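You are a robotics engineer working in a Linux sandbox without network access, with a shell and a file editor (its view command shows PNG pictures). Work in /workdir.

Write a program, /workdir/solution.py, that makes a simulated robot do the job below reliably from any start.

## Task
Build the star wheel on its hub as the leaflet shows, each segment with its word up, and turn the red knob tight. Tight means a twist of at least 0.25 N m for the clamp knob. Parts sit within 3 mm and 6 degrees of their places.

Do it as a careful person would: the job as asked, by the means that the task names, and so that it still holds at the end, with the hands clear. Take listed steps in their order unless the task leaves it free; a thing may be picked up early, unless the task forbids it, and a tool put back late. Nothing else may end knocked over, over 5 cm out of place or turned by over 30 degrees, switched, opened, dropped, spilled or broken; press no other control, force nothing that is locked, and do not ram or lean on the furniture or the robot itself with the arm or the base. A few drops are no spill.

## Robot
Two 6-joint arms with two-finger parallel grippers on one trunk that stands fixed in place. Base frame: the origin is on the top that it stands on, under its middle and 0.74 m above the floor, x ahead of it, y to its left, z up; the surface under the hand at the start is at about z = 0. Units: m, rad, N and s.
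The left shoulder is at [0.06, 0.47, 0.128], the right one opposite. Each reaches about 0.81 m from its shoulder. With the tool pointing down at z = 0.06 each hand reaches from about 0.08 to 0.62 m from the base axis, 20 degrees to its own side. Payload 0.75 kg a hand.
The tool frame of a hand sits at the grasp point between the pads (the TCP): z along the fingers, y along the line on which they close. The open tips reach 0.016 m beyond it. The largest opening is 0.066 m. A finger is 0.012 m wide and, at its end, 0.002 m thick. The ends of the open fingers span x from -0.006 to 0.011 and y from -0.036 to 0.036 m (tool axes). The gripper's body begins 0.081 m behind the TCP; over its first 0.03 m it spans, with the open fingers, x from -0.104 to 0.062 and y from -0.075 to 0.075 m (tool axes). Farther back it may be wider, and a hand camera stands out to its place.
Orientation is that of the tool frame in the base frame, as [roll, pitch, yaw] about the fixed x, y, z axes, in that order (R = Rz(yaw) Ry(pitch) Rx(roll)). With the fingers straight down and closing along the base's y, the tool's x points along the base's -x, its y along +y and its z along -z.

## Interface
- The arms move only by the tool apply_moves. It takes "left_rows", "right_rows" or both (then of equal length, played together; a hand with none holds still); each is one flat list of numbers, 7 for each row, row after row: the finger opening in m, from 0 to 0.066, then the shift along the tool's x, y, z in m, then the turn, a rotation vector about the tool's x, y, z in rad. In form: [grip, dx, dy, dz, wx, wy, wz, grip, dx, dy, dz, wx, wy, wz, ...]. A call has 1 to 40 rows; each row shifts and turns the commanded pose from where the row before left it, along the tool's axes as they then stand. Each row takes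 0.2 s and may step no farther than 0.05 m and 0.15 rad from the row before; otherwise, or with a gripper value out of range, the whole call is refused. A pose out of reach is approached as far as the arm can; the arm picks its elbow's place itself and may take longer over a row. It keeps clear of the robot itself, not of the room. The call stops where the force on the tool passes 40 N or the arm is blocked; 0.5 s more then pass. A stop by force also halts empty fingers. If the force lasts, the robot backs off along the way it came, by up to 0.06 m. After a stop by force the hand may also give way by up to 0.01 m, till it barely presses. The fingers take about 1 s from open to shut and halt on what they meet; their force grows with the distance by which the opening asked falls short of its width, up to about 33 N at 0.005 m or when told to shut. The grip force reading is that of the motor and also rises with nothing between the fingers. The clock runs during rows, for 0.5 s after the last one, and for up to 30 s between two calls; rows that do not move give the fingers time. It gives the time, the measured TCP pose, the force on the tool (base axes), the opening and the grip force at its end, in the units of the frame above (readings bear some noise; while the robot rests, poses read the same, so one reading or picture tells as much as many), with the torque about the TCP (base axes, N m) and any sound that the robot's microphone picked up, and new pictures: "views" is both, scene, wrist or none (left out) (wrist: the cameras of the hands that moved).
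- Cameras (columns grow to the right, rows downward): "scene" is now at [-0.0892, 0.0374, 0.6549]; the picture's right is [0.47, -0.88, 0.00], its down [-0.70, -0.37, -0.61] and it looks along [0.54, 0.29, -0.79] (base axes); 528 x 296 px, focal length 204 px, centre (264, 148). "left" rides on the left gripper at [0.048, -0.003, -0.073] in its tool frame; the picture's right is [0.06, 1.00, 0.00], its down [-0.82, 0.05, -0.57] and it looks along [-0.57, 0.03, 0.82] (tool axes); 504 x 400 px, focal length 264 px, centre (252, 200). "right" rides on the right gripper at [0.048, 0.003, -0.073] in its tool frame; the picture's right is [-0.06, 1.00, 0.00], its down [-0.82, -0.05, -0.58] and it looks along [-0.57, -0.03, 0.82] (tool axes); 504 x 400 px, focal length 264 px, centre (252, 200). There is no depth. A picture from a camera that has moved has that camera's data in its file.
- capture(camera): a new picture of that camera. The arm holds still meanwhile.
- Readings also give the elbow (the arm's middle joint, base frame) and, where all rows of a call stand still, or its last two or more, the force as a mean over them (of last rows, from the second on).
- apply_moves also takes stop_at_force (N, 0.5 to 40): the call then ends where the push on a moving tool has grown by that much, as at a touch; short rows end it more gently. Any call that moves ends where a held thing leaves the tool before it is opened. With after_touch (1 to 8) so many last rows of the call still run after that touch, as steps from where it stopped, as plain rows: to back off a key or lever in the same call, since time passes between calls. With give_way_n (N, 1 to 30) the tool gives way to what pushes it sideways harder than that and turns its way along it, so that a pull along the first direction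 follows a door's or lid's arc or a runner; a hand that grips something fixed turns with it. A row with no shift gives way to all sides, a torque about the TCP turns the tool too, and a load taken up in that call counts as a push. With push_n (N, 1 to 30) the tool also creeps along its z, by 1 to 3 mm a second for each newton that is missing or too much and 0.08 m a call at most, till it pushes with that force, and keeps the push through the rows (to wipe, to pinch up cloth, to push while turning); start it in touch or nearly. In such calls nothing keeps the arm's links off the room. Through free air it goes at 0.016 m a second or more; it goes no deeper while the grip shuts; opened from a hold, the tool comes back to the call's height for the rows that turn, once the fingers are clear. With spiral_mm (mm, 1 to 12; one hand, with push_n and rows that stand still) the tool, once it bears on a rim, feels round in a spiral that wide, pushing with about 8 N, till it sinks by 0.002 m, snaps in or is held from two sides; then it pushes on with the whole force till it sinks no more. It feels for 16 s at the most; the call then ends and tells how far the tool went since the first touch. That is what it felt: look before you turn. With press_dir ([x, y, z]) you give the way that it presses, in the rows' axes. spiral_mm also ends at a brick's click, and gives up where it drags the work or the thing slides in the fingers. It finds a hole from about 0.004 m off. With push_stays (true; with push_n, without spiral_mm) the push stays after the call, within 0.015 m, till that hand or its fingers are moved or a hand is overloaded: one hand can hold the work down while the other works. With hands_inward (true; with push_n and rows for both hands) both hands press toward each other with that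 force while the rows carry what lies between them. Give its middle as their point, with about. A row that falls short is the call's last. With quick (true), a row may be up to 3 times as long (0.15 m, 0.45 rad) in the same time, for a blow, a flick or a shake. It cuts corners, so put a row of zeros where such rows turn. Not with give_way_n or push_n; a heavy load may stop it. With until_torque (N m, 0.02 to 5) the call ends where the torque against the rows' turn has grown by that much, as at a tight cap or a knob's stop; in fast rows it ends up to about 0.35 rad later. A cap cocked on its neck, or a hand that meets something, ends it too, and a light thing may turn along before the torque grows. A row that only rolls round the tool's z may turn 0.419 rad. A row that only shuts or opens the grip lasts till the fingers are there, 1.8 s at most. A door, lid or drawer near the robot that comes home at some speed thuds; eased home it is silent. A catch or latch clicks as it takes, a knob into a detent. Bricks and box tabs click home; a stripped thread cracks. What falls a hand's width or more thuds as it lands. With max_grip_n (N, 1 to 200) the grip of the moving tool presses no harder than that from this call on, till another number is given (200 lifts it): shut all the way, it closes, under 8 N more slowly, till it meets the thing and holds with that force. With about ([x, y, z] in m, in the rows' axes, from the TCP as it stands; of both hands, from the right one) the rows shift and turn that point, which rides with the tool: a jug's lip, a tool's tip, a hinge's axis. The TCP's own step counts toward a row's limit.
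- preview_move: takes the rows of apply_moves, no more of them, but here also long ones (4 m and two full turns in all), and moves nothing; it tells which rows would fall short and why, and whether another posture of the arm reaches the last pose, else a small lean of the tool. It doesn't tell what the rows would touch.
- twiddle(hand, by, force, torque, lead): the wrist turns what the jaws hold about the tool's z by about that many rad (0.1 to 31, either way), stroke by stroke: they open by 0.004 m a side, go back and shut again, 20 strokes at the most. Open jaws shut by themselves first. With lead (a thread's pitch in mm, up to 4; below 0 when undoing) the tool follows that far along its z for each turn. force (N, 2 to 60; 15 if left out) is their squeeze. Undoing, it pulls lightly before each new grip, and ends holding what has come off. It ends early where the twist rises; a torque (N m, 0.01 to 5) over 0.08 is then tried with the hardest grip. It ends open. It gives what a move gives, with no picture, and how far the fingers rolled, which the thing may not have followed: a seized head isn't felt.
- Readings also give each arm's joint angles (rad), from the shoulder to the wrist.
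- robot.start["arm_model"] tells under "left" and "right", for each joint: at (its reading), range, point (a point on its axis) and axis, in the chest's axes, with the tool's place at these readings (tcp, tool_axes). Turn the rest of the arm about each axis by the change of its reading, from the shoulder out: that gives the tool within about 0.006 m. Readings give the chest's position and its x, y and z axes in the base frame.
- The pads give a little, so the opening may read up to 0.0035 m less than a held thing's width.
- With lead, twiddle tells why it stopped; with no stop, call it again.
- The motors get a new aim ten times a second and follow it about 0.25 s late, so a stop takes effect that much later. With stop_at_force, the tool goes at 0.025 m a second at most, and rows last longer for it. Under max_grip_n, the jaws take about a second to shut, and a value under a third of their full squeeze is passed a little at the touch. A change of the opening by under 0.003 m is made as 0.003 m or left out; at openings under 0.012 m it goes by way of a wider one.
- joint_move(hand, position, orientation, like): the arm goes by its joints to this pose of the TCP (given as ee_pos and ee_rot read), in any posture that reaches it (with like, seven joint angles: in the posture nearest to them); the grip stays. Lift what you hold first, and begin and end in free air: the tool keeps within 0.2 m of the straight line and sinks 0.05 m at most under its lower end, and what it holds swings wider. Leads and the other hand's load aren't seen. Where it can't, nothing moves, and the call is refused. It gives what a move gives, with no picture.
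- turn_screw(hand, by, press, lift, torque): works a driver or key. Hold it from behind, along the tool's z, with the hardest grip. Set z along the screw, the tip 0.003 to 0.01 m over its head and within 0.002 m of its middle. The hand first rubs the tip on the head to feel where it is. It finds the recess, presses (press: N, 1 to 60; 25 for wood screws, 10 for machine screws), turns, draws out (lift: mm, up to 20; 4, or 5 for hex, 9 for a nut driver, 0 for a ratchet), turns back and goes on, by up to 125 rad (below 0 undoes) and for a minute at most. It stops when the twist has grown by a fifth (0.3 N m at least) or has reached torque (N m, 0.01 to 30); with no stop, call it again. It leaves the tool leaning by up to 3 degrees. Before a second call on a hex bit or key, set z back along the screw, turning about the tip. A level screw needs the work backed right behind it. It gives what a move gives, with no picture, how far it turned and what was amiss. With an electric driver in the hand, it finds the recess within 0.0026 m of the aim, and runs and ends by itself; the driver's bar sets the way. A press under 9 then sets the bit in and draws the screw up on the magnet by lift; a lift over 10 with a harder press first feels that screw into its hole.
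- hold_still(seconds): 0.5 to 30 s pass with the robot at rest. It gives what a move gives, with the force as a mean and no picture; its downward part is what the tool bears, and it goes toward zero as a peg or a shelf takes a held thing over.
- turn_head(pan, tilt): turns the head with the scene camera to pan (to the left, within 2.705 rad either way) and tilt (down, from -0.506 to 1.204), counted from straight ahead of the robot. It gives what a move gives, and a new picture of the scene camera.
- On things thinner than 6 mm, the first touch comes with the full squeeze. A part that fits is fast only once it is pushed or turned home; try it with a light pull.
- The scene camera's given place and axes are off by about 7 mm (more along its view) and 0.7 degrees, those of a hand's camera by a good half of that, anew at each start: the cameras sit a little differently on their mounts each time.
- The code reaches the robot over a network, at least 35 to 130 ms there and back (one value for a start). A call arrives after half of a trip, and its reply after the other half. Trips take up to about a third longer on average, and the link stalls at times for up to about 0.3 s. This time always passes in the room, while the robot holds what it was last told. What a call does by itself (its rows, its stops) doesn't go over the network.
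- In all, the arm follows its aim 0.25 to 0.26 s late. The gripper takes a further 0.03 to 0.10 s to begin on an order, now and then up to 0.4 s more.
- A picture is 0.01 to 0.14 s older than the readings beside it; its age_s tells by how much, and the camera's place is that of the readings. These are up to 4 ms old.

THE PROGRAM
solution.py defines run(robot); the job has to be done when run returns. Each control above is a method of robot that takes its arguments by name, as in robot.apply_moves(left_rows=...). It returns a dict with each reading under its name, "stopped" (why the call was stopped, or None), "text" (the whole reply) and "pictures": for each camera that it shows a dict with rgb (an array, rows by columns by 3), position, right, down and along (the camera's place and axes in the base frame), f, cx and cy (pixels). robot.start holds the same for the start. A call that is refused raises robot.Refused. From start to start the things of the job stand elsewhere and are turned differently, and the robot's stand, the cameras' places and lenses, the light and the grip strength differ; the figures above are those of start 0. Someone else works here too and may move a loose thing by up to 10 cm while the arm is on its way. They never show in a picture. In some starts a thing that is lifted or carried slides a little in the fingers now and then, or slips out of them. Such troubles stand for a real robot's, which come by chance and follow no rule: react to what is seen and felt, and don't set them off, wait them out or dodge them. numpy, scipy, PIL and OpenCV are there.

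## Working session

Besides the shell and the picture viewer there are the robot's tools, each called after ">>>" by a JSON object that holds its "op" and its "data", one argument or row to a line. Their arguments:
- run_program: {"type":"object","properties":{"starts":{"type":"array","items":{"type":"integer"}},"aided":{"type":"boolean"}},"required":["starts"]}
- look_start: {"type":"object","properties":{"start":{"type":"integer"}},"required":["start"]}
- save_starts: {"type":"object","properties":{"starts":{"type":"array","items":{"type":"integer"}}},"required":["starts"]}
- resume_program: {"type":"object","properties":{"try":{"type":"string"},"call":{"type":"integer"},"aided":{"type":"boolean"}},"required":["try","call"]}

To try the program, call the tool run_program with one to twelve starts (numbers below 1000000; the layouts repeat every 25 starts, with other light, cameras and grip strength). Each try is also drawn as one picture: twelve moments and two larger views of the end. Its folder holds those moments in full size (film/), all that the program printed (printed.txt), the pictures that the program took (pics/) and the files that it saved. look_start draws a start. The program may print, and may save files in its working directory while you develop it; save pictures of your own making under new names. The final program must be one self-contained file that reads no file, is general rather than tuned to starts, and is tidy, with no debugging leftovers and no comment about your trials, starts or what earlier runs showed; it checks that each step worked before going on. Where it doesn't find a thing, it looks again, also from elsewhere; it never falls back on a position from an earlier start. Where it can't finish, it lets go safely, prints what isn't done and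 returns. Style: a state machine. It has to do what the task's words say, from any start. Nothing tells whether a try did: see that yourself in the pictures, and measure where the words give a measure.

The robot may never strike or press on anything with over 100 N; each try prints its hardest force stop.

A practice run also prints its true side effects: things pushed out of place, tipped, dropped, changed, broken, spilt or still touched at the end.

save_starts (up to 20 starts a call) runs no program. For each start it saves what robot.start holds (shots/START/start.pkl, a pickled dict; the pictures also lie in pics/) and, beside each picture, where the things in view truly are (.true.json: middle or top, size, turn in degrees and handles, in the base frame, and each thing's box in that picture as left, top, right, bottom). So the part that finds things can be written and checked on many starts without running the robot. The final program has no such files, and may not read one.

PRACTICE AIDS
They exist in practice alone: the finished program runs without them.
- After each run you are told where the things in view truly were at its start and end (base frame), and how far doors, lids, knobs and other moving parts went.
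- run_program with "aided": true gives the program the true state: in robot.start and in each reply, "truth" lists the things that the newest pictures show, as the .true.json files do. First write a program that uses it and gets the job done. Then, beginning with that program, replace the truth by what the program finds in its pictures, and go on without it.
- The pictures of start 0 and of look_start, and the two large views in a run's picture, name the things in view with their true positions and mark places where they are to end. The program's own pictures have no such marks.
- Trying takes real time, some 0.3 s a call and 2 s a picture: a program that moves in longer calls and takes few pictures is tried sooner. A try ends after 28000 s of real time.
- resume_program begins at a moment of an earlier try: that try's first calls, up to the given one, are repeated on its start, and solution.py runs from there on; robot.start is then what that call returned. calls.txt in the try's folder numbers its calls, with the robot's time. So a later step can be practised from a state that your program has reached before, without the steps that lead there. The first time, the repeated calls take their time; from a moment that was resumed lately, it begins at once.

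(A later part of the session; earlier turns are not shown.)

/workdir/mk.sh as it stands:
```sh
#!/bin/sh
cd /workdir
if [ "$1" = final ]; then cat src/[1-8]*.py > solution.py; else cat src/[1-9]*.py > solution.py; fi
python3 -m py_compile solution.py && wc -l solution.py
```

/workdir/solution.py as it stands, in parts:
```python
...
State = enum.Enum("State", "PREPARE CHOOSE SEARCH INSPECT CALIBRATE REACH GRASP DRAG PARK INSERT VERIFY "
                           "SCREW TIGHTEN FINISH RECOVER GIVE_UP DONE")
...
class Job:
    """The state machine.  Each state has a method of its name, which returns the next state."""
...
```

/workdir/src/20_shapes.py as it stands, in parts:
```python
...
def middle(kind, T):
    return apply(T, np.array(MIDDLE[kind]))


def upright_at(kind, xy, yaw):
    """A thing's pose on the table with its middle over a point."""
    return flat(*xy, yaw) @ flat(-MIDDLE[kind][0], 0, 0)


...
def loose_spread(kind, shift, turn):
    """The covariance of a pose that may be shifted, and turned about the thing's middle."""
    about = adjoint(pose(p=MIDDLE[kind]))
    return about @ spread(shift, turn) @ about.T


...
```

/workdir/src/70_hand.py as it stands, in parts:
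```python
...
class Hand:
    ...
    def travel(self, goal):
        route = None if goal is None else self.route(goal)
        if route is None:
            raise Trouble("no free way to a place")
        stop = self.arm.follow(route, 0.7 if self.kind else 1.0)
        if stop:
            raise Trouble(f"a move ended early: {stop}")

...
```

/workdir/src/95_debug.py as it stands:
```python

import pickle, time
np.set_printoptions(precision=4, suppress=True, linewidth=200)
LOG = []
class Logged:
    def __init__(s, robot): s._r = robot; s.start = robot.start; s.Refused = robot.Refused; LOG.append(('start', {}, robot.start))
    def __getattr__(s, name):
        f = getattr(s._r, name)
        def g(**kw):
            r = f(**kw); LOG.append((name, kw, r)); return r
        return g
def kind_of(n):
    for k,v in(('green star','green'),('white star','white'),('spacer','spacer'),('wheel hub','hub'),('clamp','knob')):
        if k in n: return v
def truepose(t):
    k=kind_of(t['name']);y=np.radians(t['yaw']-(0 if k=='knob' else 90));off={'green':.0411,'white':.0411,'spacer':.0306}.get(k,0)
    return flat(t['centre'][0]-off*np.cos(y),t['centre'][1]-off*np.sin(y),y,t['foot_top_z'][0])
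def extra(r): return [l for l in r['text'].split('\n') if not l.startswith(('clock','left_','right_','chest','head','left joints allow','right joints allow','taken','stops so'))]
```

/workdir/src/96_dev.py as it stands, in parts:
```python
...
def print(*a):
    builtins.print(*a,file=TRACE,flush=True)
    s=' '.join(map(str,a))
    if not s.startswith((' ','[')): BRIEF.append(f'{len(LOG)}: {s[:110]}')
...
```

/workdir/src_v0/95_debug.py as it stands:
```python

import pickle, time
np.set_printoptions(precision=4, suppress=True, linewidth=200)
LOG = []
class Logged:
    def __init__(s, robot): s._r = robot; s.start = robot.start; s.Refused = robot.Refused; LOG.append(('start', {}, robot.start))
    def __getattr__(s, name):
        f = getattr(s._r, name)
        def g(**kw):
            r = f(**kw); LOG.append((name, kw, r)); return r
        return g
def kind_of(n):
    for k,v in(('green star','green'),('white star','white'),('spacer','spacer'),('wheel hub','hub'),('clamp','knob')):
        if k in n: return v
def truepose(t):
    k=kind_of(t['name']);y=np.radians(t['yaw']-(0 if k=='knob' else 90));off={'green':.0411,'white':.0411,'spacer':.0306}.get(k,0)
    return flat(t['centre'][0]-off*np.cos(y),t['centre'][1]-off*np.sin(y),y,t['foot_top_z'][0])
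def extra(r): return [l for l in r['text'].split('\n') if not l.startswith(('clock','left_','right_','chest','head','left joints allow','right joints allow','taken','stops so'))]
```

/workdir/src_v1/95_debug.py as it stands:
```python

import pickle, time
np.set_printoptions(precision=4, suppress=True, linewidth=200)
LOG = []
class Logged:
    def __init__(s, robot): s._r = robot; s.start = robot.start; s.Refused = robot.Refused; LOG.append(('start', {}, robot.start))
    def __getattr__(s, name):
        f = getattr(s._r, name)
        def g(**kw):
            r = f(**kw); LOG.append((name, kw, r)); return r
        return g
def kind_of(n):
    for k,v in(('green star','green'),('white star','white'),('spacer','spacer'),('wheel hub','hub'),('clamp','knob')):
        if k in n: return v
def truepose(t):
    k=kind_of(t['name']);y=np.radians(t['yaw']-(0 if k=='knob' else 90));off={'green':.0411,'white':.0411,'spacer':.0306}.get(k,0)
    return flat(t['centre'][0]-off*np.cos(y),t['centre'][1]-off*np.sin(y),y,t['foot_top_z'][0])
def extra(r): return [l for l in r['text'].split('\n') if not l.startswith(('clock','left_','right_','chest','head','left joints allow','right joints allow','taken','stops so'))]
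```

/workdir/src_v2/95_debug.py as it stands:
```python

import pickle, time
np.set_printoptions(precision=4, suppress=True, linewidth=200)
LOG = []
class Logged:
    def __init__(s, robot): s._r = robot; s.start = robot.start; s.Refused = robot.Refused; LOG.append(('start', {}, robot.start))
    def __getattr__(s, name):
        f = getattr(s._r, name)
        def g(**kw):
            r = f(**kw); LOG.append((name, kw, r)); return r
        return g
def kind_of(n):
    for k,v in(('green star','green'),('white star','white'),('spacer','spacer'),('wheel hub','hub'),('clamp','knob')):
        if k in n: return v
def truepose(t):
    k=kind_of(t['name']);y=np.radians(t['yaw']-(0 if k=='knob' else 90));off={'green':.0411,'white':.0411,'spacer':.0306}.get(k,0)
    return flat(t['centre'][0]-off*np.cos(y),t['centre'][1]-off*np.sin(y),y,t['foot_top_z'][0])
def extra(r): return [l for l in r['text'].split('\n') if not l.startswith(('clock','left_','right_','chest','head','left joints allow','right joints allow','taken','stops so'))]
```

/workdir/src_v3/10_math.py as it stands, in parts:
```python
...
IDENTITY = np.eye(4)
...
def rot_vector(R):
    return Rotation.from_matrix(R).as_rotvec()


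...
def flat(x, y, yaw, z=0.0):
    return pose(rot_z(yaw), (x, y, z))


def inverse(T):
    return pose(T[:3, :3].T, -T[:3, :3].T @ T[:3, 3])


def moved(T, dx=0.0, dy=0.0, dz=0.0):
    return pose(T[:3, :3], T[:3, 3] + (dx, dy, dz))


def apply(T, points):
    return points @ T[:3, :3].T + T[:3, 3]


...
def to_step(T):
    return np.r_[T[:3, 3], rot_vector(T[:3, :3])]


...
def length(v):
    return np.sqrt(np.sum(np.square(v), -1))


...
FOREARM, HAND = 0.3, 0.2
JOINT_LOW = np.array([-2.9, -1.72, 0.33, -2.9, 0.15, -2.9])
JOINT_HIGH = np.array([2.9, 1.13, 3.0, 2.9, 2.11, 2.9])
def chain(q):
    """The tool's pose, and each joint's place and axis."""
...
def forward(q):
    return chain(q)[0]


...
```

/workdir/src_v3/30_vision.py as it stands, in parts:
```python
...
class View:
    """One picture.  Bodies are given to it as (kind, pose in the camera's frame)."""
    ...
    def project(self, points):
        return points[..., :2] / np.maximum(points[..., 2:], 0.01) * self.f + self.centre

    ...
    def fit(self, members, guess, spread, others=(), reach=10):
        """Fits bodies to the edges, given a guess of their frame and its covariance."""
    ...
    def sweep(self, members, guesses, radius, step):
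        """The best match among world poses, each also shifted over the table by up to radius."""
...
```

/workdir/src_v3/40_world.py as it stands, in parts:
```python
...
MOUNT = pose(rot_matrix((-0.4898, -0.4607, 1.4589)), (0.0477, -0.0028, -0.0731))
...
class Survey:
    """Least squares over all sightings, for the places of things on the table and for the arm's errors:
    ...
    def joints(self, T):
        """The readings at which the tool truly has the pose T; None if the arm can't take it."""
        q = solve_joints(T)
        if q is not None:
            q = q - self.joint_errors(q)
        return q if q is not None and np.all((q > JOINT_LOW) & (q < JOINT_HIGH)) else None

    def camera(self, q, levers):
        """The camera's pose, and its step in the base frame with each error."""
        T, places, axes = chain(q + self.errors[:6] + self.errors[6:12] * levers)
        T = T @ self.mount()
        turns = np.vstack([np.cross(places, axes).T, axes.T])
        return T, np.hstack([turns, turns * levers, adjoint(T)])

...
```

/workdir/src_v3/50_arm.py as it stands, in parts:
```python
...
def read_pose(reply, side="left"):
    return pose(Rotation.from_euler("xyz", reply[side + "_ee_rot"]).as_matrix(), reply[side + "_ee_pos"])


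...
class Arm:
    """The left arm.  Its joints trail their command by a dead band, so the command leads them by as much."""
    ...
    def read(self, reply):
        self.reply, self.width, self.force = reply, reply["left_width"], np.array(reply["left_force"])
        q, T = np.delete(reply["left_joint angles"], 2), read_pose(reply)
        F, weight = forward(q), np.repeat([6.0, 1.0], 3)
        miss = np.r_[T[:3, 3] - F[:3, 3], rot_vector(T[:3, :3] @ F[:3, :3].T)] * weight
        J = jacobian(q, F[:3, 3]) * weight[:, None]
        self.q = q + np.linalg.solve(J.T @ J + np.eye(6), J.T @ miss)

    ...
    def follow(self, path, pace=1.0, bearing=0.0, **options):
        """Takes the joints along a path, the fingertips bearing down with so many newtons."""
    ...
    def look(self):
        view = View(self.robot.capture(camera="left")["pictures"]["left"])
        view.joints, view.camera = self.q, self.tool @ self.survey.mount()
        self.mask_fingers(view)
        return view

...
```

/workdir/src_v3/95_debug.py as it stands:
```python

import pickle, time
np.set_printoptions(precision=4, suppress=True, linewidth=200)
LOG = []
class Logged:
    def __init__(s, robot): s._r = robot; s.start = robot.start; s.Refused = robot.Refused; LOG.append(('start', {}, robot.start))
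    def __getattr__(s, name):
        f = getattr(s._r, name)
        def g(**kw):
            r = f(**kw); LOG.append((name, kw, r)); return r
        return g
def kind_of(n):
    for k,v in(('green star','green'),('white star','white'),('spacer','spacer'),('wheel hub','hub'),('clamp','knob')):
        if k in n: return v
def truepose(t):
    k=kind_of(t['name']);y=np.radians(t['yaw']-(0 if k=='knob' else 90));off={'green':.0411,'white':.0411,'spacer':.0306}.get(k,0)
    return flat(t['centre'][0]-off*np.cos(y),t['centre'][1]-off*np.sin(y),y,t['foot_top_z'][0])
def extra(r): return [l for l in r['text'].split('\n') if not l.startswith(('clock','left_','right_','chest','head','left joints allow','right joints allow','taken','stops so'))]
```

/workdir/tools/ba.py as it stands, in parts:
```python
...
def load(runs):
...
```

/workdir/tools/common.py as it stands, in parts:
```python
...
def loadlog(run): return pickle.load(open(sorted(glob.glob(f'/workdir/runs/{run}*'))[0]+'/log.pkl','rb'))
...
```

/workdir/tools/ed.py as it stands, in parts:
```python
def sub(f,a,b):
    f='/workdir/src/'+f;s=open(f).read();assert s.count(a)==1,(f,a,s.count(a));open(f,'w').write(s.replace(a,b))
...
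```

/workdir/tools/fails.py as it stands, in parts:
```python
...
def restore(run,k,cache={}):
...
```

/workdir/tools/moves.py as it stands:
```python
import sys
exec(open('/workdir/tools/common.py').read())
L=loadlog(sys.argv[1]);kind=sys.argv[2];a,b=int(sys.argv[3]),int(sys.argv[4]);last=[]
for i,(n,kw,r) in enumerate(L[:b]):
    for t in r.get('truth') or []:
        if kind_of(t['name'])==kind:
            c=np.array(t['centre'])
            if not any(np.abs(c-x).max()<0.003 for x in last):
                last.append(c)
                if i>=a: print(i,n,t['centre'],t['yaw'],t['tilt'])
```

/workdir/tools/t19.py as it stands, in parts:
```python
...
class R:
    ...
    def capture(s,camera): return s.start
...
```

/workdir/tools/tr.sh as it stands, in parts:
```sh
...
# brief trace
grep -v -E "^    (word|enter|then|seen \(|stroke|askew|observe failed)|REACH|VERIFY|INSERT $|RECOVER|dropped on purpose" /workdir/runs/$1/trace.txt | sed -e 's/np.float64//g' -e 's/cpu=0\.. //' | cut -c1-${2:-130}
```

```bash
cd /workdir; cat > /tmp/a.py <<'E'
exec(open('/workdir/tools/common.py').read())
for run in sorted(glob.glob('runs/02[0-3]_*')):
    L=pickle.load(open(run+'/log.pkl','rb'))
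    M=inverse(read_pose(L[0][2]))@View(L[0][2]['pictures']['left']).camera;out=[];N=0
    for i,(n,kw,r) in enumerate(L):
        if 'left_joint angles' in r: last=r
        if n=='capture' and 'left' in r['pictures']:
            d=to_step(inverse(read_pose(last)@M)@View(r['pictures']['left']).camera)*1000;N+=1
            if length(d[:3])>0.6 or length(d[3:])>4: out.append((i,round(length(d[:3]),1),round(length(d[3:])),last['left_joint angles'][3]))
    print(run[5:],N,len(out),sorted(out,key=lambda x:-x[1])[:4])
print(L[4][2].keys(), L[4][2]['text'][:300])
E
python3 /tmp/a.py | sed 's/np.float64//g' | cut -c1-170
```

```text
020_start1 40 33 [(18, (2.2), 4, 2.147), (12, (1.7), 1, 1.901), (51, (1.7), 2, 1.765), (24, (1.6), 3, 1.326)]
020_start2 87 78 [(283, (2.7), 5, 1.321), (42, (2.6), 5, 2.154), (295, (2.6), 5, 1.29), (127, (2.5), 5, 2.124)]
020_start3 85 59 [(39, (2.1), 4, 1.548), (51, (1.7), 1, 1.536), (76, (1.7), 3, 1.506), (83, (1.6), 3, 2.508)]
020_start5 89 72 [(287, (2.4), 2, 1.566), (30, (2.2), 5, 1.62), (374, (2.2), 2, 0.745), (47, (2.1), 1, 1.962)]
020_start6 104 79 [(18, (2.7), 7, 1.159), (62, (2.2), 5, 1.457), (141, (2.2), 4, 2.002), (144, (2.2), 4, 1.686)]
020_start7 135 100 [(137, (2.1), 5, 1.77), (370, (2.1), 4, 0.922), (442, (2.1), 5, 1.508), (450, (2.1), 7, 1.382)]
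021_start1 96 77 [(272, (2.5), 1, 2.407), (18, (2.3), 3, 2.145), (187, (2.3), 1, 1.286), (451, (2.3), 1, 1.307)]
021_start10 90 76 [(385, (2.5), 5, 1.147), (124, (2.4), 4, 2.475), (248, (2.4), 5, 1.693), (215, (2.3), 3, 2.409)]
021_start11 87 57 [(242, (2.3), 3, 2.426), (261, (2.2), 2, 2.337), (292, (2.2), 3, 1.632), (400, (2.1), 3, 0.986)]
021_start12 123 92 [(101, (2.3), 2, 1.503), (78, (2.1), 3, 1.742), (206, (2.1), 1, 2.286), (210, (2.1), 1, 2.313)]
021_start13 88 49 [(24, (1.3), 2, 0.534), (399, (1.3), 1, 1.864), (83, (1.2), 2, 1.719), (215, (1.2), 3, 1.148)]
021_start14 92 71 [(108, (2.0), 4, 1.953), (210, (1.9), 5, 2.527), (219, (1.9), 5, 2.534), (250, (1.9), 5, 2.461)]
021_start15 83 55 [(88, (1.7), 1, 2.028), (119, (1.7), 3, 1.375), (406, (1.7), 3, 1.428), (389, (1.6), 2, 1.41)]
021_start8 82 58 [(102, (1.8), 4, 1.325), (388, (1.8), 5, 0.984), (306, (1.7), 4, 1.587), (403, (1.7), 5, 1.571)]
022_start2 167 157 [(408, (3.0), 3, 0.447), (349, (2.8), 4, 1.187), (362, (2.7), 1, 0.501), (378, (2.7), 3, 0.384)]
022_start3 146 107 [(143, (1.8), 4, 0.707), (171, (1.7), 2, 2.239), (346, (1.7), 3, 0.852), (33, (1.6), 2, 1.649)]
023_start17 88 60 [(101, (2.1), 5, 1.766), (299, (2.1), 6, 1.642), (382, (2.0), 5, 0.658), (78, (1.9), 4, 2.04)]
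023_start18 81 64 [(114, (1.9), 2, 1.731), (228, (1.9), 2, 1.358), (362, (1.8), 4, 0.531), (376, (1.8), 3, 0.265)]
023_start19 122 88 [(560, (2.2), 1, 1.108), (290, (2.1), 2, 1.625), (178, (1.8), 1, 1.522), (215, (1.7), 2, 1.672)]
023_start20 56 37 [(69, (1.5), 2, 1.557), (129, (1.5), 3, 1.552), (89, (1.4), 4, 1.548), (119, (1.3), 1, 1.651)]
023_start21 86 65 [(364, (1.8), 5, 1.002), (401, (1.8), 3, 1.316), (362, (1.7), 4, 0.997), (379, (1.7), 5, 1.454)]
023_start22 18 7 [(20, (1.8), 3, 1.262), (48, (1.6), 3, 1.028), (54, (1.3), 1, 1.194), (11, (1.1), 2, 2.019)]
023_start23 0 0 []
dict_keys(['stopped', 'text', 'clock', 'left_ee_pos', 'left_ee_rot', 'left_force', 'left_ft_torque', 'left_width', 'left_grip_force', 'left_joint angles', 'left_elbow', '
left_ee_pos: [0.2848, 0.3068, 0.3214]
left_ee_rot: [3.133, -0.014, 3.14]
left_force: [1.1, 0.5, 0.6]
left_ft_torque: [0.06, 0.0, -0.01]
left_width: 0.0659
left_grip_force: 0.0
left_joint angles: [0.627, -0.215, 0.0, 1.491, 0.002, 1.883, 0.625]
left_elbow: [0.0549, 0.473, 0.434]
right_ee_p
```

```bash
cd /workdir; cat > /tmp/a.py <<'E'
exec(open('/workdir/tools/fails.py').read().split('if __name__')[0])
for k in (14,15):
    i,S,B,v,t,a,kw,L=restore('023_start19',k);print((S.errors*1000).round(),v.joints.round(3))
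    r=L[i-1][2];print(r['left_ee_pos'],r['left_ee_rot'],forward(v.joints)[:3,3],r['left_elbow'],chain(v.joints)[1][2],L[i][2]['pictures']['left']['position'])
    print([ (x['centre'],x['box']) for x in L[i][2]['truth'] if kind_of(x['name'])=='white'][-1:], L[i][2]['clock'] if 'clock' in L[i][2] else '',r['clock'],len(L[i-1][1]['left_rows'])//7,L[i-3][2].get('clock'))
E
python3 /tmp/a.py | cut -c1-250
```

```text
[ -0. -11.   7.  25.  58.  36.   0.  20.  -6.  20.  40.  -0.  -4.  -2.  -3.  -1.  -2.  -4.] [ 0.895  0.99   0.379 -0.028  1.719  0.732]
[0.4318, 0.0146, 0.1032] [-3.126, 0.058, 2.985] [0.4319 0.0145 0.1032] [0.237, 0.2489, 0.2428] [0.2373 0.2487 0.2428] [0.3812 0.021  0.1721]Traceback (most recent call last):
  File "/tmp/a.py", line 5, in <module>
    print([ (x['centre'],x['box']) for x in L[i][2]['truth'] if kind_of(x['name'])=='white'][-1:], L[i][2]['clock'] if 'clock' in L[i][2] else '',r['clock'],len(L[i-1][1]['left_rows'])//7,L[i-3][2].get('clock'))
                         ~^^^^^^^
KeyError: 'box'
```

```bash
cd /workdir; sed -i "s/(x\['centre'\],x\['box'\])/x/" /tmp/a.py; python3 /tmp/a.py | cut -c1-330
```

```text
[ -0. -11.   7.  25.  58.  36.   0.  20.  -6.  20.  40.  -0.  -4.  -2.  -3.  -1.  -2.  -4.] [ 0.895  0.99   0.379 -0.028  1.719  0.732]
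[0.4318, 0.0146, 0.1032] [-3.126, 0.058, 2.985] [0.4319 0.0145 0.1032] [0.237, 0.2489, 0.2428] [0.2373 0.2487 0.2428] [0.3812 0.021  0.1721]
[{'name': 'white star segment', 'centre': [0.442, 0.021, 0.006], 'size': [0.127, 0.066, 0.012], 'yaw': -97.0, 'tilt': 0, 'foot_top_z': [0.0, 0.012]}]  529.0 17 524.4
[  0. -12.   8.  25.  58.  36.   0.  21.  -6.  20.  43.  -0.  -4.  -2.  -3.  -1.  -2.  -4.] [ 0.89   0.995  0.361 -0.024  1.725  0.731]
[0.4346, 0.015, 0.1058] [-3.119, 0.061, 2.988] [0.4346 0.015  0.1057] [0.2391, 0.249, 0.2408] [0.2388 0.2493 0.2413] [0.3835 0.0216 0.1755]
[{'name': 'white star segment', 'centre': [0.442, 0.021, 0.006], 'size': [0.127, 0.066, 0.012], 'yaw': -97.0, 'tilt': 0, 'foot_top_z': [0.0, 0.012]}]  540.5 6 537.9
```

```bash
cd /workdir; sed -n 472,478p runs/023_start19/calls.txt | cut -c1-100; cat src/[1-8]*.py src/95_debug.py > solution.py; cat >> solution.py <<'E'
def run(robot):
    robot=Logged(robot)
    robot.capture(camera='left');robot.capture(camera='left')
    robot.hold_still(seconds=1.0);robot.capture(camera='left')
    robot.apply_moves(left_rows=[0.066,0.02,0,0,0,0,0]);robot.capture(camera='left')
    robot.apply_moves(left_rows=[0.066,-0.01,0,0,0,0,0]*2);robot.capture(camera='left')
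    pickle.dump(LOG,open('log.pkl','wb'))
E
```

```text
472 537.9 s apply_moves
473 538.0 s capture
474 540.5 s apply_moves
475 540.6 s capture
476 545.7 s apply_moves
477 545.7 s capture
478 550.5 s apply_moves
```

>>> {"op": "resume_program", "data": {
  "try": "runs/023_start19",
  "call": 474,
  "aided": true
}}

```text
start 19: the program ran to its end; ended at 544 s after 8 calls; force stops 0; side effects: none; picture: runs/024_start19/film.png
truly, at the start (base frame, m): star wheel hub middle [0.377, 0.222, 0.046], turned -90.0 degrees; green star segment middle [0.209, 0.396, 0.007], turned 1.0 degrees; spacer block middle [0.169, 0.156, 0.014], turned 98.0 degrees; white star segment middle [0.144, 0.03, 0.006], turned -103.0 degrees; green star segment middle [0.376, 0.397, 0.007], turned -104.0 degrees; spacer block middle [0.252, 0.129, 0.014], turned 71.0 degrees; white star segment middle [0.31, -0.011, 0.006], turned -69.0 degrees; green star segment middle [0.475, 0.408, 0.007], turned -89.0 degrees; spacer block middle [0.482, 0.283, 0.014], turned 172.0 degrees; white star segment middle [0.442, 0.021, 0.006], turned -97.0 degrees; clamp knob middle [0.474, 0.154, 0.018], turned 3.0 degrees; solenoid coil middle [0.396, -0.268, 0.015], turned -90.0 degrees; valve island leaflet middle [0.666, -0.452, 0.133], turned -90.0 degrees; blue valve middle [0.292, -0.268, 0.013], turned -90.0 degrees; fittings block middle [0.432, -0.698, 0.01], turned -90.0 degrees; pressure gauge middle [0.46, -0.733, 0.039], turned -90.0 degrees
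truly, at the end (base frame, m): star wheel hub middle [0.374, 0.224, 0.046], turned -90.0 degrees; green star segment middle [0.395, 0.189, 0.029], turned 30.0 degrees; white star segment middle [0.333, 0.224, 0.07], turned -90.0 degrees; green star segment middle [0.333, 0.224, 0.029], turned -90.0 degrees; white star segment middle [0.396, 0.189, 0.07], turned 30.0 degrees; white star segment middle [0.442, 0.021, 0.006], turned -97.0 degrees; clamp knob middle [0.474, 0.154, 0.018], turned 3.0 degrees; solenoid coil middle [0.396, -0.148, 0.015], turned -90.0 degrees; green valve middle [0.292, -0.148, 0.013], turned -90.0 degrees; solenoid coil middle [0.396, -0.208, 0.015], turned -90.0 degrees; solenoid coil middle [0.396, -0.268, 0.015], turned -90.0 degrees; star wheel leaflet middle [0.647, 0.212, 0.133], turned -85.0 degrees; red valve middle [0.292, -0.208, 0.013], turned -90.0 degrees; valve island leaflet middle [0.666, -0.452, 0.133], turned -90.0 degrees; blue valve middle [0.292, -0.268, 0.013], turned -90.0 degrees; fittings block middle [0.432, -0.698, 0.01], turned -90.0 degrees
```

```bash
cd /workdir; ./mk.sh; cat > /tmp/a.py <<'E'
exec(open('/workdir/tools/common.py').read())
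L=loadlog('024_start19');S=Survey();S.errors=pickle.load(open('runs/023_start19/state.pkl','rb'))[0]
class Rb: start=L[0][2]
A=Arm(Rb,S)
P=upright_at('white',(0.426,0.016),np.radians(-187))
for i,(n,kw,r) in enumerate(L):
    if 'left_joint angles' in r: A.read(r);last=r
    if n=='capture':
        Rb.capture=lambda camera:r;v=A.look();best=None
        for dz in (0,0.007,0.015):
            sc,H=v.sweep([('white',IDENTITY)],[moved(P,dz=dz)@flat(0,0,a) for a in np.linspace(-.1,.1,9)],0.03,0.002)
            f=v.fit([('white',IDENTITY)],inverse(v.camera)@H,loose_spread('white',0.01,0.05),reach=16)
            if best is None or f.share>best.share: best=f
        W=v.camera@best.T
        print(i,A.q.round(3),round(best.share,2),((middle('white',W)-middle('white',P))*1000).round(1),(rot_vector(W[:3,:3]@P[:3,:3].T)*1000).round(),r['pictures']['left']['position'],r['pictures']['left']['age_s'])
E
python3 /tmp/a.py | cut -c1-200
```

```text
2408 solution.py
1 [ 0.89   0.996  0.361 -0.024  1.725  0.731] 0.95 [  9.4 -11.2  18.7] [-45. -37.  -3.] [0.3838 0.0215 0.1754] 0.03
2 [ 0.89   0.996  0.361 -0.024  1.725  0.731] 0.96 [ 10.2 -12.   20.7] [-50. -42.  -3.] [0.3838 0.0217 0.1736] 0.053
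4 [ 0.89   1.008  0.342 -0.023  1.738  0.732] 0.95 [ 2.6 -2.8  1.3] [-4. -1. -4.] [0.3836 0.0216 0.1739] 0.032
6 [ 0.914  0.884  0.626 -0.023  1.599  0.756] 0.97 [ -9.1  11.6 -16.8] [35. 27. -6.] [0.3652 0.0224 0.1609] 0.033
8 [ 0.902  1.055  0.262 -0.025  1.787  0.74 ] 0.97 [ 5.2 -6.   5. ] [-12. -10.  -3.] [0.3782 0.0166 0.1703] 0.033
```

```bash
cd /workdir; cat src/[1-8]*.py src/95_debug.py > solution.py; cat >> solution.py <<'E'
def run(robot):
    robot=Logged(robot);job=Job(robot);look=job.arm.look;P=[]
    def look2():
        a=look();n=len(LOG);job.arm.read(robot.hold_still(seconds=1.0));b=look();P.append((n,a,b))
        if len(P)>=36: job.troubles=99;job.give_up=lambda:State.DONE
        return b
    job.arm.look=look2
    import builtins;globals()['print']=lambda *a:None
    job.run()
    pickle.dump([(n,[(v.rgb.astype(np.uint8),v.free,v.joints) for v in (a,b)]) for n,a,b in P],open('pairs.pkl','wb'));pickle.dump(LOG,open('log.pkl','wb'))
E
```

```text
(no output)
```

>>> {"op": "run_program", "data": {
  "starts": [22],
  "aided": true
}}

```text
start 22: the program ran to its end; ended at 252 s after 236 calls; force stops 0; side effects: none; picture: runs/025_start22/film.png
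truly, at the start (base frame, m): star wheel hub middle [0.478, 0.191, 0.046], turned 23.0 degrees; green star segment middle [0.301, 0.39, 0.007], turned -86.0 degrees; spacer block middle [0.338, 0.281, 0.014], turned 162.0 degrees; white star segment middle [0.209, 0.032, 0.006], turned 19.0 degrees; green star segment middle [0.098, 0.273, 0.007], turned 71.0 degrees; spacer block middle [0.251, 0.249, 0.014], turned 71.0 degrees; white star segment middle [0.318, -0.085, 0.006], turned 0.0 degrees; green star segment middle [0.558, 0.452, 0.007], turned 85.0 degrees; spacer block middle [0.46, 0.464, 0.014], turned 50.0 degrees; white star segment middle [0.46, -0.014, 0.006], turned -61.0 degrees; clamp knob middle [0.317, 0.153, 0.018], turned -66.0 degrees; solenoid coil middle [0.396, -0.268, 0.015], turned -90.0 degrees; valve island leaflet middle [0.666, -0.452, 0.133], turned -90.0 degrees; blue valve middle [0.292, -0.268, 0.013], turned -90.0 degrees; fittings block middle [0.432, -0.698, 0.01], turned -90.0 degrees; pressure gauge middle [0.46, -0.733, 0.039], turned -90.0 degrees
truly, at the end (base frame, m): star wheel hub middle [0.478, 0.191, 0.046], turned 23.0 degrees; green star segment middle [0.437, 0.197, 0.029], turned -98.0 degrees; spacer block middle [0.338, 0.281, 0.014], turned 162.0 degrees; white star segment middle [0.209, 0.032, 0.006], turned 19.0 degrees; green star segment middle [0.503, 0.224, 0.029], turned 142.0 degrees; spacer block middle [0.251, 0.249, 0.014], turned 71.0 degrees; white star segment middle [0.318, -0.085, 0.006], turned 0.0 degrees; green star segment middle [0.494, 0.153, 0.029], turned 22.0 degrees; spacer block middle [0.46, 0.464, 0.014], turned 50.0 degrees; white star segment middle [0.46, -0.014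, 0.006], turned -61.0 degrees; clamp knob middle [0.317, 0.153, 0.018], turned -66.0 degrees; solenoid coil middle [0.396, -0.268, 0.015], turned -90.0 degrees; valve island leaflet middle [0.666, -0.452, 0.133], turned -90.0 degrees; blue valve middle [0.292, -0.268, 0.013], turned -90.0 degrees; fittings block middle [0.432, -0.698, 0.01], turned -90.0 degrees; pressure gauge middle [0.46, -0.733, 0.039], turned -90.0 degrees
```

```bash
cd /workdir; ./mk.sh; cat > /tmp/a.py <<'E'
exec(open('/workdir/tools/common.py').read())
P=pickle.load(open('runs/025_start22/pairs.pkl','rb'));L=loadlog('025_start22')
for n,((a,fa,qa),(b,fb,qb)) in P:
    ga,gb=(cv2.cvtColor(x,cv2.COLOR_RGB2GRAY) for x in(a,b))
    p=cv2.goodFeaturesToTrack(ga,60,0.05,8,mask=cv2.erode(fa,np.ones((25,25))))
    p2,st,_=cv2.calcOpticalFlowPyrLK(ga,gb,p,None,winSize=(15,15))
    p,p2=p[st>0],p2[st>0];v=View(L[n-1][2]['pictures']['left'])
    Ca,Cb=forward(qa)@MOUNT,forward(qb)@MOUNT
    ray=np.c_[(p-v.centre)/v.f,np.ones(len(p))]@Ca[:3,:3].T;X=Ca[:3,3]+ray*((0.012-Ca[2,3])/ray[:,2])[:,None]
    pred=v.project(apply(inverse(Cb),X))
    print(n,'q3',qa[2].round(2),'flow',np.median(p2-p,0).round(1),'unexpl',np.median(p2-pred,0).round(1),'dq',((qb-qa)*1000).round().astype(int),len(L[n-2][1].get('left_rows',[]))//7,L[n-1][2]['pictures']['left']['age_s'])
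E
python3 /tmp/a.py | cut -c1-200
```

```text
2408 solution.py
9 q3 0.58 flow [-0.1 -1.2] unexpl [-0.1 -0.3] dq [ 0  3 -7  0  3  0] 15 0.047
13 q3 2.03 flow [-1.   0.4] unexpl [0.  0.1] dq [ 1 -5  5  0 -2  6] 11 0.033
17 q3 1.99 flow [0.3 1.1] unexpl [-0.1 -0.4] dq [ 2  2 -1 -1  4  0] 25 0.018
21 q3 1.95 flow [-1.  -1.9] unexpl [ 0.1 -0. ] dq [-1  0 -1  0 -4  3] 14 0.022
25 q3 1.47 flow [0.7 0.2] unexpl [0.2 0.2] dq [ 0  1 -2  0  1  0] 9 0.025
29 q3 1.26 flow [-0.6 -0.3] unexpl [-0.2 -0.1] dq [ 0  0  0 -1 -2 -2] 22 0.019
33 q3 0.95 flow [-0.3 -0.8] unexpl [0.1 0.1] dq [ 0  1 -2  0  0  2] 13 0.04
37 q3 1.21 flow [-0.6 -0.1] unexpl [0.4 0. ] dq [ 0 -3  4  0 -2  2] 12 0.024
41 q3 1.03 flow [-0.3 -0.1] unexpl [-0.2 -0.3] dq [ 1  1 -1 -2  0 -2] 20 0.036
45 q3 1.25 flow [-0.3  0.4] unexpl [ 0.2 -0.1] dq [-1 -2  4  1 -3  2] 11 0.032
49 q3 1.04 flow [-0.4 -0.7] unexpl [-0.2 -0.4] dq [ 0  0 -2  1  1  3] 11 0.048
53 q3 1.19 flow [ 0.3 -0.1] unexpl [-0.2  0.1] dq [ 0  0  0  0  0 -2] 20 0.021
57 q3 0.62 flow [ 0.6 -0.5] unexpl [ 0. -0.] dq [ 1  1 -3  0  2  0] 10 0.048
63 q3 2.22 flow [-0.2  1.3] unexpl [-0.1  0.4] dq [ 1  0  3  0 -2  1] 8 0.041
69 q3 2.46 flow [-0.5  1.2] unexpl [-0.2  0.2] dq [ 0  1  1  0 -1  0] 3 0.035
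76 q3 2.41 flow [ 0.  -0.7] unexpl [-0.1  0.1] dq [ 0  0 -2  0  1  0] 5 0.043
80 q3 0.51 flow [ 0.5 -0.7] unexpl [-0.2 -0.2] dq [ 0  3 -7  0  3 -1] 20 0.031
85 q3 1.5 flow [-0.3  0.7] unexpl [-0.2 -0.1] dq [ 0  1  1  0  0 -1] 3 0.029
104 q3 1.55 flow [0.3 0.2] unexpl [-0.   0.1] dq [ 0  1  0  0 -1  0] 1 0.028
113 q3 1.21 flow [ 0.3 -0.8] unexpl [-0.3 -0.6] dq [-1  3 -8  1  5 -2] 2 0.035
117 q3 2.28 flow [ 0.4 -0. ] unexpl [-0.5 -0.5] dq [ 0 -2  4  0 -4 -4] 26 0.02
123 q3 2.48 flow [ 0.7 -0. ] unexpl [-0.3 -0.1] dq [ 0  0  3  0 -2  0] 3 0.025
130 q3 2.43 flow [-0.  0.] unexpl [0.5 0.3] dq [ 0 -1 -1  0  1  0] 5 0.017
134 q3 1.5 flow [-0.1 -0.3] unexpl [0.2 0.4] dq [-1  2 -3  2  3  1] 14 0.031
139 q3 1.12 flow [ 0.  -0.2] unexpl [-0.1  0. ] dq [ 0 -1  2  0  0  0] 3 0.028
159 q3 1.15 flow [0.1 0.2] unexpl [ 0. -0.] dq [ 0  0  1  0 -1  0] 1 0.034
168 q3 0.85 flow [-0.4 -0.3] unexpl [-0.2  0. ] dq [ 0  4 -9  0  5  0] 2 0.017
172 q3 1.15 flow [-0.3  0.6] unexpl [-0.2 -0.3] dq [ 0 -1  5  0 -4  2] 17 0.02
178 q3 1.23 flow [-0.3  1.1] unexpl [-0.   0.1] dq [ 0  0  1  0 -1  0] 4 0.034
185 q3 1.2 flow [-0. -0.] unexpl [-0.3  2.5] dq [ 0  0 -4  0  2  0] 5 0.039
189 q3 1.91 flow [0.7 0.2] unexpl [ 0.1 -0.2] dq [ 0 -2  3 -1 -2 -1] 12 0.047
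194 q3 0.77 flow [0.1 0.5] unexpl [-0.1 -0.2] dq [0 1 0 0 0 0] 2 0.037
216 q3 0.84 flow [0.1 0.6] unexpl [-0.1 -0. ] dq [0 0 0 1 0 0] 1 0.027
225 q3 1.65 flow [0.5 0.9] unexpl [-0.4  0.1] dq [ 0 -2  6  2 -4 -1] 8 0.019
229 q3 2.1 flow [ 1.4 -1.3] unexpl [0.1 0.2] dq [ 2 -2  2  0  2 -7] 17 0.039
235 q3 2.1 flow [0.4 0.1] unexpl [0.2 0.1] dq [ 0  0  1  0 -1  1] 3 0.044
```

```bash
cd /workdir; cat > /tmp/e.py <<'E'
exec(open('/workdir/tools/ed.py').read())
sub('10_math.py','JOINT_LOW = np.array([-2.9, -1.72, 0.33,','JOINT_LOW = np.array([-2.9, -1.72, 0.48,')
sub('70_hand.py','stop = self.arm.follow(route, 0.7','stop = self.arm.follow(route + [goal], 0.7')
E
python3 /tmp/e.py; ./mk.sh; python3 tools/moves.py 023_start19 green 1 90;  python3 tools/moves.py 023_start17 white 1 340 | grep "0.006\]"; python3 tools/fails.py 023_start17 023_start18 023_start21 | grep measured | cut -c1-120; python3 tools/fails.py 023_start19 | grep measured | cut -c1-120
```

```text
2408 solution.py
80 apply_moves [0.474, 0.433, 0.007] -90.0 0
81 apply_moves [0.472, 0.466, 0.007] -90.0 0
329 apply_moves [0.39, -0.057, 0.006] -104.0 0
023_start17 0 10 green measured truth 5mm dist 0.28 False [(21, 48), (43, 44)]
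023_start17 1 331 white measured truth 73mm dist 0.12 False [(13, 129), (17, 166)]
023_start19 13 82 green measured truth 64mm dist 0.12 False [(1, 115), (29, 165)]
023_start19 14 469 white measured truth 17mm dist 0.18 False [(37, 159), (96, 172)]
023_start19 15 475 white measured truth 17mm dist 0.18 False [(13, 145), (35, 158)]
```

>>> {"op": "run_program", "data": {
  "starts": [20,22,23,4,9,12],
  "aided": true
}}

```text
start 20: the program ran to its end; ended at 781 s after 629 calls; force stops 0; side effects: none; picture: runs/026_start20/film.png
truly, at the start (base frame, m): star wheel hub middle [0.366, 0.191, 0.046], turned 149.0 degrees; green star segment middle [0.209, 0.472, 0.007], turned -52.0 degrees; spacer block middle [0.514, 0.281, 0.014], turned -67.0 degrees; white star segment middle [0.144, 0.033, 0.006], turned 172.0 degrees; green star segment middle [0.354, 0.361, 0.007], turned -91.0 degrees; spacer block middle [0.232, 0.345, 0.014], turned -149.0 degrees; white star segment middle [0.319, 0.023, 0.006], turned -95.0 degrees; green star segment middle [0.462, 0.442, 0.007], turned 94.0 degrees; spacer block middle [0.246, 0.076, 0.014], turned 94.0 degrees; white star segment middle [0.453, -0.008, 0.006], turned 151.0 degrees; clamp knob middle [0.497, 0.154, 0.018], turned 77.0 degrees; solenoid coil middle [0.396, -0.268, 0.015], turned -90.0 degrees; valve island leaflet middle [0.666, -0.452, 0.133], turned -90.0 degrees; blue valve middle [0.292, -0.268, 0.013], turned -90.0 degrees; fittings block middle [0.432, -0.698, 0.01], turned -90.0 degrees; solenoid coil middle [0.396, -0.208, 0.015], turned -90.0 degrees
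truly, at the end (base frame, m): star wheel hub middle [0.369, 0.192, 0.046], turned 155.0 degrees; green star segment middle [0.387, 0.229, 0.029], turned 155.0 degrees; white star segment middle [0.328, 0.188, 0.07], turned -85.0 degrees; green star segment middle [0.328, 0.189, 0.029], turned -85.0 degrees; white star segment middle [0.392, 0.158, 0.07], turned 35.0 degrees; green star segment middle [0.393, 0.158, 0.029], turned 35.0 degrees; white star segment middle [0.387, 0.229, 0.07], turned 155.0 degrees; clamp knob middle [0.369, 0.192, 0.094], turned 48.0 degrees; solenoid coil middle [0.396, -0.268, 0.015], turned -90.0 degrees; valve island leaflet middle [0.666, -0.452, 0.133], turned -90.0 degrees; blue valve middle [0.292, -0.268, 0.013], turned -90.0 degrees; fittings block middle [0.432, -0.698, 0.01], turned -90.0 degrees; solenoid coil middle [0.396, -0.208, 0.015], turned -90.0 degrees; red valve middle [0.292, -0.208, 0.013], turned -90.0 degrees; solenoid coil middle [0.396, -0.148, 0.015], turned -90.0 degrees; green valve middle [0.292, -0.148, 0.013], turned -90.0 degrees
630: The star wheel is built and its knob is tight.

start 22: the program ran to its end; ended at 762 s after 582 calls; force stops 0; side effects: none; picture: runs/026_start22/film.png
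truly, at the start (base frame, m): star wheel hub middle [0.478, 0.191, 0.046], turned 23.0 degrees; green star segment middle [0.301, 0.39, 0.007], turned -86.0 degrees; spacer block middle [0.338, 0.281, 0.014], turned 162.0 degrees; white star segment middle [0.209, 0.032, 0.006], turned 19.0 degrees; green star segment middle [0.098, 0.273, 0.007], turned 71.0 degrees; spacer block middle [0.251, 0.249, 0.014], turned 71.0 degrees; white star segment middle [0.318, -0.085, 0.006], turned 0.0 degrees; green star segment middle [0.558, 0.452, 0.007], turned 85.0 degrees; spacer block middle [0.46, 0.464, 0.014], turned 50.0 degrees; white star segment middle [0.46, -0.014, 0.006], turned -61.0 degrees; clamp knob middle [0.317, 0.153, 0.018], turned -66.0 degrees; solenoid coil middle [0.396, -0.268, 0.015], turned -90.0 degrees; valve island leaflet middle [0.666, -0.452, 0.133], turned -90.0 degrees; blue valve middle [0.292, -0.268, 0.013], turned -90.0 degrees; fittings block middle [0.432, -0.698, 0.01], turned -90.0 degrees; pressure gauge middle [0.46, -0.733, 0.039], turned -90.0 degrees
truly, at the end (base frame, m): star wheel hub middle [0.479, 0.191, 0.046], turned 27.0 degrees; green star segment middle [0.437, 0.193, 0.029], turned -94.0 degrees; white star segment middle [0.497, 0.154, 0.07], turned 27.0 degrees; white star segment middle [0.501, 0.225, 0.07], turned 147.0 degrees; green star segment middle [0.497, 0.154, 0.029], turned 27.0 degrees; white star segment middle [0.438, 0.193, 0.07], turned -93.0 degrees; clamp knob middle [0.479, 0.191, 0.094], turned -81.0 degrees; solenoid coil middle [0.396, -0.268, 0.015], turned -90.0 degrees; valve island leaflet middle [0.666, -0.452, 0.133], turned -90.0 degrees; blue valve middle [0.292, -0.268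, 0.013], turned -90.0 degrees; fittings block middle [0.432, -0.698, 0.01], turned -90.0 degrees; pressure gauge middle [0.46, -0.733, 0.039], turned -90.0 degrees; solenoid coil middle [0.396, -0.208, 0.015], turned -90.0 degrees; red valve middle [0.292, -0.208, 0.013], turned -90.0 degrees; solenoid coil middle [0.396, -0.148, 0.015], turned -90.0 degrees; green valve middle [0.292, -0.148, 0.013], turned -90.0 degrees
119: The green segment is no longer where it was.
583: The star wheel is built and its knob is tight.

start 23: the program ran to its end; ended at 798 s after 597 calls; force stops 0; side effects: none; picture: runs/026_start23/film.png
truly, at the start (base frame, m): star wheel hub middle [0.324, 0.168, 0.046], turned 85.0 degrees; green star segment middle [0.245, 0.445, 0.007], turned 79.0 degrees; spacer block middle [0.111, 0.269, 0.014], turned 49.0 degrees; white star segment middle [0.197, 0.105, 0.006], turned -90.0 degrees; green star segment middle [0.379, 0.442, 0.007], turned -79.0 degrees; spacer block middle [0.197, 0.268, 0.014], turned -31.0 degrees; white star segment middle [0.354, 0.002, 0.006], turned -95.0 degrees; green star segment middle [0.49, 0.37, 0.007], turned -90.0 degrees; spacer block middle [0.517, 0.165, 0.014], turned -13.0 degrees; white star segment middle [0.464, 0.017, 0.006], turned -100.0 degrees; clamp knob middle [0.357, 0.282, 0.018], turned 33.0 degrees; solenoid coil middle [0.396, -0.268, 0.015], turned -90.0 degrees; valve island leaflet middle [0.666, -0.452, 0.133], turned -90.0 degrees; fittings block middle [0.432, -0.698, 0.01], turned -90.0 degrees; blue valve middle [0.292, -0.268, 0.013], turned -90.0 degrees; pressure gauge middle [0.46, -0.733, 0.039], turned -90.0 degrees
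truly, at the end (base frame, m): star wheel hub middle [0.322, 0.169, 0.046], turned 87.0 degrees; white star segment middle [0.3, 0.135, 0.07], turned -33.0 degrees; green star segment middle [0.3, 0.135, 0.029], turned -33.0 degrees; white star segment middle [0.304, 0.205, 0.07], turned -153.0 degrees; green star segment middle [0.304, 0.205, 0.029], turned -153.0 degrees; white star segment middle [0.363, 0.167, 0.07], turned 87.0 degrees; clamp knob middle [0.322, 0.169, 0.094], turned 39.0 degrees; solenoid coil middle [0.396, -0.268, 0.015], turned -90.0 degrees; valve island leaflet middle [0.666, -0.452, 0.133], turned -90.0 degrees; fittings block middle [0.432, -0.698, 0.01], turned -90.0 degrees; blue valve middle [0.292, -0.268, 0.013], turned -90.0 degrees; pressure gauge middle [0.46, -0.733, 0.039], turned -90.0 degrees; solenoid coil middle [0.396, -0.208, 0.015], turned -90.0 degrees; red valve middle [0.292, -0.208, 0.013], turned -90.0 degrees; solenoid coil middle [0.396, -0.148, 0.015], turned -90.0 degrees; green valve middle [0.292, -0.148, 0.013], turned -90.0 degrees
330: GRASP: lifting was stopped
598: The star wheel is built and its knob is tight.

start 4: the program ran to its end; ended at 738 s after 604 calls; force stops 0; side effects: none; picture: runs/026_start4/film.png
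truly, at the start (base frame, m): star wheel hub middle [0.139, 0.335, 0.046], turned -53.0 degrees; green star segment middle [0.308, 0.481, 0.007], turned -98.0 degrees; spacer block middle [0.318, 0.01, 0.014], turned 102.0 degrees; white star segment middle [0.214, -0.045, 0.006], turned -54.0 degrees; green star segment middle [0.468, 0.311, 0.007], turned -33.0 degrees; spacer block middle [0.319, 0.342, 0.014], turned 18.0 degrees; white star segment middle [0.363, 0.157, 0.006], turned -95.0 degrees; green star segment middle [0.519, 0.509, 0.007], turned 85.0 degrees; spacer block middle [0.343, 0.269, 0.014], turned 174.0 degrees; white star segment middle [0.46, -0.026, 0.006], turned -39.0 degrees; clamp knob middle [0.488, 0.183, 0.018], turned -148.0 degrees; solenoid coil middle [0.396, -0.268, 0.015], turned -90.0 degrees; valve island leaflet middle [0.666, -0.452, 0.133], turned -90.0 degrees; blue valve middle [0.292, -0.268, 0.013], turned -90.0 degrees; fittings block middle [0.432, -0.698, 0.01], turned -90.0 degrees; solenoid coil middle [0.396, -0.208, 0.015], turned -90.0 degrees
truly, at the end (base frame, m): star wheel hub middle [0.22, 0.288, 0.046], turned -52.0 degrees; green star segment middle [0.258, 0.274, 0.029], turned 68.0 degrees; white star segment middle [0.258, 0.273, 0.07], turned 69.0 degrees; green star segment middle [0.188, 0.262, 0.029], turned -52.0 degrees; white star segment middle [0.188, 0.263, 0.07], turned -52.0 degrees; white star segment middle [0.214, 0.328, 0.07], turned -171.0 degrees; clamp knob middle [0.22, 0.288, 0.103], turned 159.0 degrees; solenoid coil middle [0.396, -0.268, 0.015], turned -90.0 degrees; valve island leaflet middle [0.666, -0.452, 0.133], turned -90.0 degrees; blue valve middle [0.292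, -0.268, 0.013], turned -90.0 degrees; fittings block middle [0.432, -0.698, 0.01], turned -90.0 degrees; solenoid coil middle [0.396, -0.208, 0.015], turned -90.0 degrees; red valve middle [0.292, -0.208, 0.013], turned -90.0 degrees; solenoid coil middle [0.396, -0.148, 0.015], turned -90.0 degrees; green valve middle [0.292, -0.148, 0.013], turned -90.0 degrees
141: INSERT: a move ended early: stopped in row 8 (left hand): the held thing left the tool; the commanded pose is 
342: REACH: no free way to a place
488: SCREW: no free way to a place
493: SCREW: no free way to a place
498: SCREW: no free way to a place
503: SCREW: no free way to a place
593: SCREW: no free way to a place
598: SCREW: no free way to a place
603: SCREW: no free way to a place
605: Not done: the knob isn't tight.

start 9: the program ran to its end; ended at 979 s after 685 calls; force stops 0; side effects: none; picture: runs/026_start9/film.png
truly, at the start (base frame, m): star wheel hub middle [0.356, 0.163, 0.046], turned -81.0 degrees; green star segment middle [0.127, 0.251, 0.007], turned -110.0 degrees; spacer block middle [0.195, 0.068, 0.014], turned -153.0 degrees; white star segment middle [0.295, 0.019, 0.006], turned -93.0 degrees; green star segment middle [0.368, 0.398, 0.007], turned -99.0 degrees; spacer block middle [0.207, 0.438, 0.014], turned 121.0 degrees; white star segment middle [0.383, 0.023, 0.006], turned -93.0 degrees; green star segment middle [0.499, 0.469, 0.007], turned -74.0 degrees; spacer block middle [0.482, 0.299, 0.014], turned 23.0 degrees; white star segment middle [0.493, 0.039, 0.006], turned -60.0 degrees; clamp knob middle [0.496, 0.191, 0.018], turned -135.0 degrees; green valve middle [0.292, -0.147, 0.013], turned -90.0 degrees; solenoid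 coil middle [0.396, -0.147, 0.015], turned -90.0 degrees; red valve middle [0.292, -0.207, 0.013], turned -90.0 degrees; solenoid coil middle [0.396, -0.207, 0.015], turned -90.0 degrees; blue valve middle [0.292, -0.267, 0.013], turned -90.0 degrees
truly, at the end (base frame, m): star wheel hub middle [0.355, 0.161, 0.046], turned -122.0 degrees; green star segment middle [0.354, 0.12, 0.029], turned -1.0 degrees; white star segment middle [0.321, 0.183, 0.07], turned -122.0 degrees; white star segment middle [0.392, 0.181, 0.07], turned 118.0 degrees; green star segment middle [0.32, 0.183, 0.029], turned -122.0 degrees; white star segment middle [0.354, 0.12, 0.07], turned -2.0 degrees; clamp knob middle [0.355, 0.161, 0.094], turned 130.0 degrees; blue valve middle [0.292, -0.267, 0.013], turned -90.0 degrees; solenoid coil middle [0.396, -0.267, 0.015], turned -90.0 degrees; fittings block middle [0.432, -0.697, 0.01], turned -90.0 degrees; red valve middle [0.292, -0.207, 0.013], turned -90.0 degrees; solenoid coil middle [0.396, -0.207, 0.015], turned -90.0 degrees; valve island leaflet middle [0.666, -0.452, 0.133], turned -90.0 degrees; green valve middle [0.292, -0.147, 0.013], turned -90.0 degrees; solenoid coil middle [0.396, -0.147, 0.015], turned -90.0 degrees
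169: INSERT: a move ended early: stopped in row 6 (left hand): the held thing left the tool; the commanded pose is 
197: GRASP: lifting was stopped
503: INSERT: a move ended early: stopped in row 5 (left hand): the held thing left the tool; the commanded pose is 
686: The star wheel is built and its knob is tight.

start 12: the program ran to its end; ended at 805 s after 632 calls; force stops 0; side effects: none; picture: runs/026_start12/film.png
truly, at the start (base frame, m): star wheel hub middle [0.402, 0.174, 0.046], turned 21.0 degrees; green star segment middle [0.216, 0.472, 0.007], turned -70.0 degrees; spacer block middle [0.22, 0.241, 0.014], turned 64.0 degrees; white star segment middle [0.238, -0.006, 0.006], turned -66.0 degrees; green star segment middle [0.365, 0.478, 0.007], turned -118.0 degrees; spacer block middle [0.272, 0.136, 0.014], turned -59.0 degrees; white star segment middle [0.369, -0.033, 0.006], turned -98.0 degrees; green star segment middle [0.499, 0.463, 0.007], turned -84.0 degrees; spacer block middle [0.3, 0.338, 0.014], turned -174.0 degrees; white star segment middle [0.517, 0.002, 0.006], turned 92.0 degrees; clamp knob middle [0.442, 0.327, 0.018], turned -72.0 degrees; solenoid coil middle [0.396, -0.268, 0.015], turned -90.0 degrees; valve island leaflet middle [0.666, -0.452, 0.133], turned -90.0 degrees; blue valve middle [0.292, -0.268, 0.013], turned -90.0 degrees; fittings block middle [0.432, -0.698, 0.01], turned -90.0 degrees; pressure gauge middle [0.46, -0.733, 0.039], turned -90.0 degrees
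truly, at the end (base frame, m): star wheel hub middle [0.374, 0.189, 0.046], turned -1.0 degrees; green star segment middle [0.374, 0.149, 0.029], turned -1.0 degrees; white star segment middle [0.339, 0.21, 0.07], turned -121.0 degrees; white star segment middle [0.374, 0.148, 0.07], turned 0.0 degrees; green star segment middle [0.339, 0.21, 0.029], turned -121.0 degrees; white star segment middle [0.41, 0.209, 0.07], turned 120.0 degrees; clamp knob middle [0.374, 0.189, 0.094], turned -109.0 degrees; solenoid coil middle [0.396, -0.268, 0.015], turned -90.0 degrees; valve island leaflet middle [0.666, -0.452, 0.133], turned -90.0 degrees; blue valve middle [0.292, -0.268, 0.013], turned -90.0 degrees; fittings block middle [0.432, -0.698, 0.01], turned -90.0 degrees; pressure gauge middle [0.46, -0.733, 0.039], turned -90.0 degrees; solenoid coil middle [0.396, -0.208, 0.015], turned -90.0 degrees; red valve middle [0.292, -0.208, 0.013], turned -90.0 degrees; solenoid coil middle [0.396, -0.148, 0.015], turned -90.0 degrees; green valve middle [0.292, -0.148, 0.013], turned -90.0 degrees
37: The green segment is no longer where it was.
384: DRAG: a place is out of reach
633: The star wheel is built and its knob is tight.
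```

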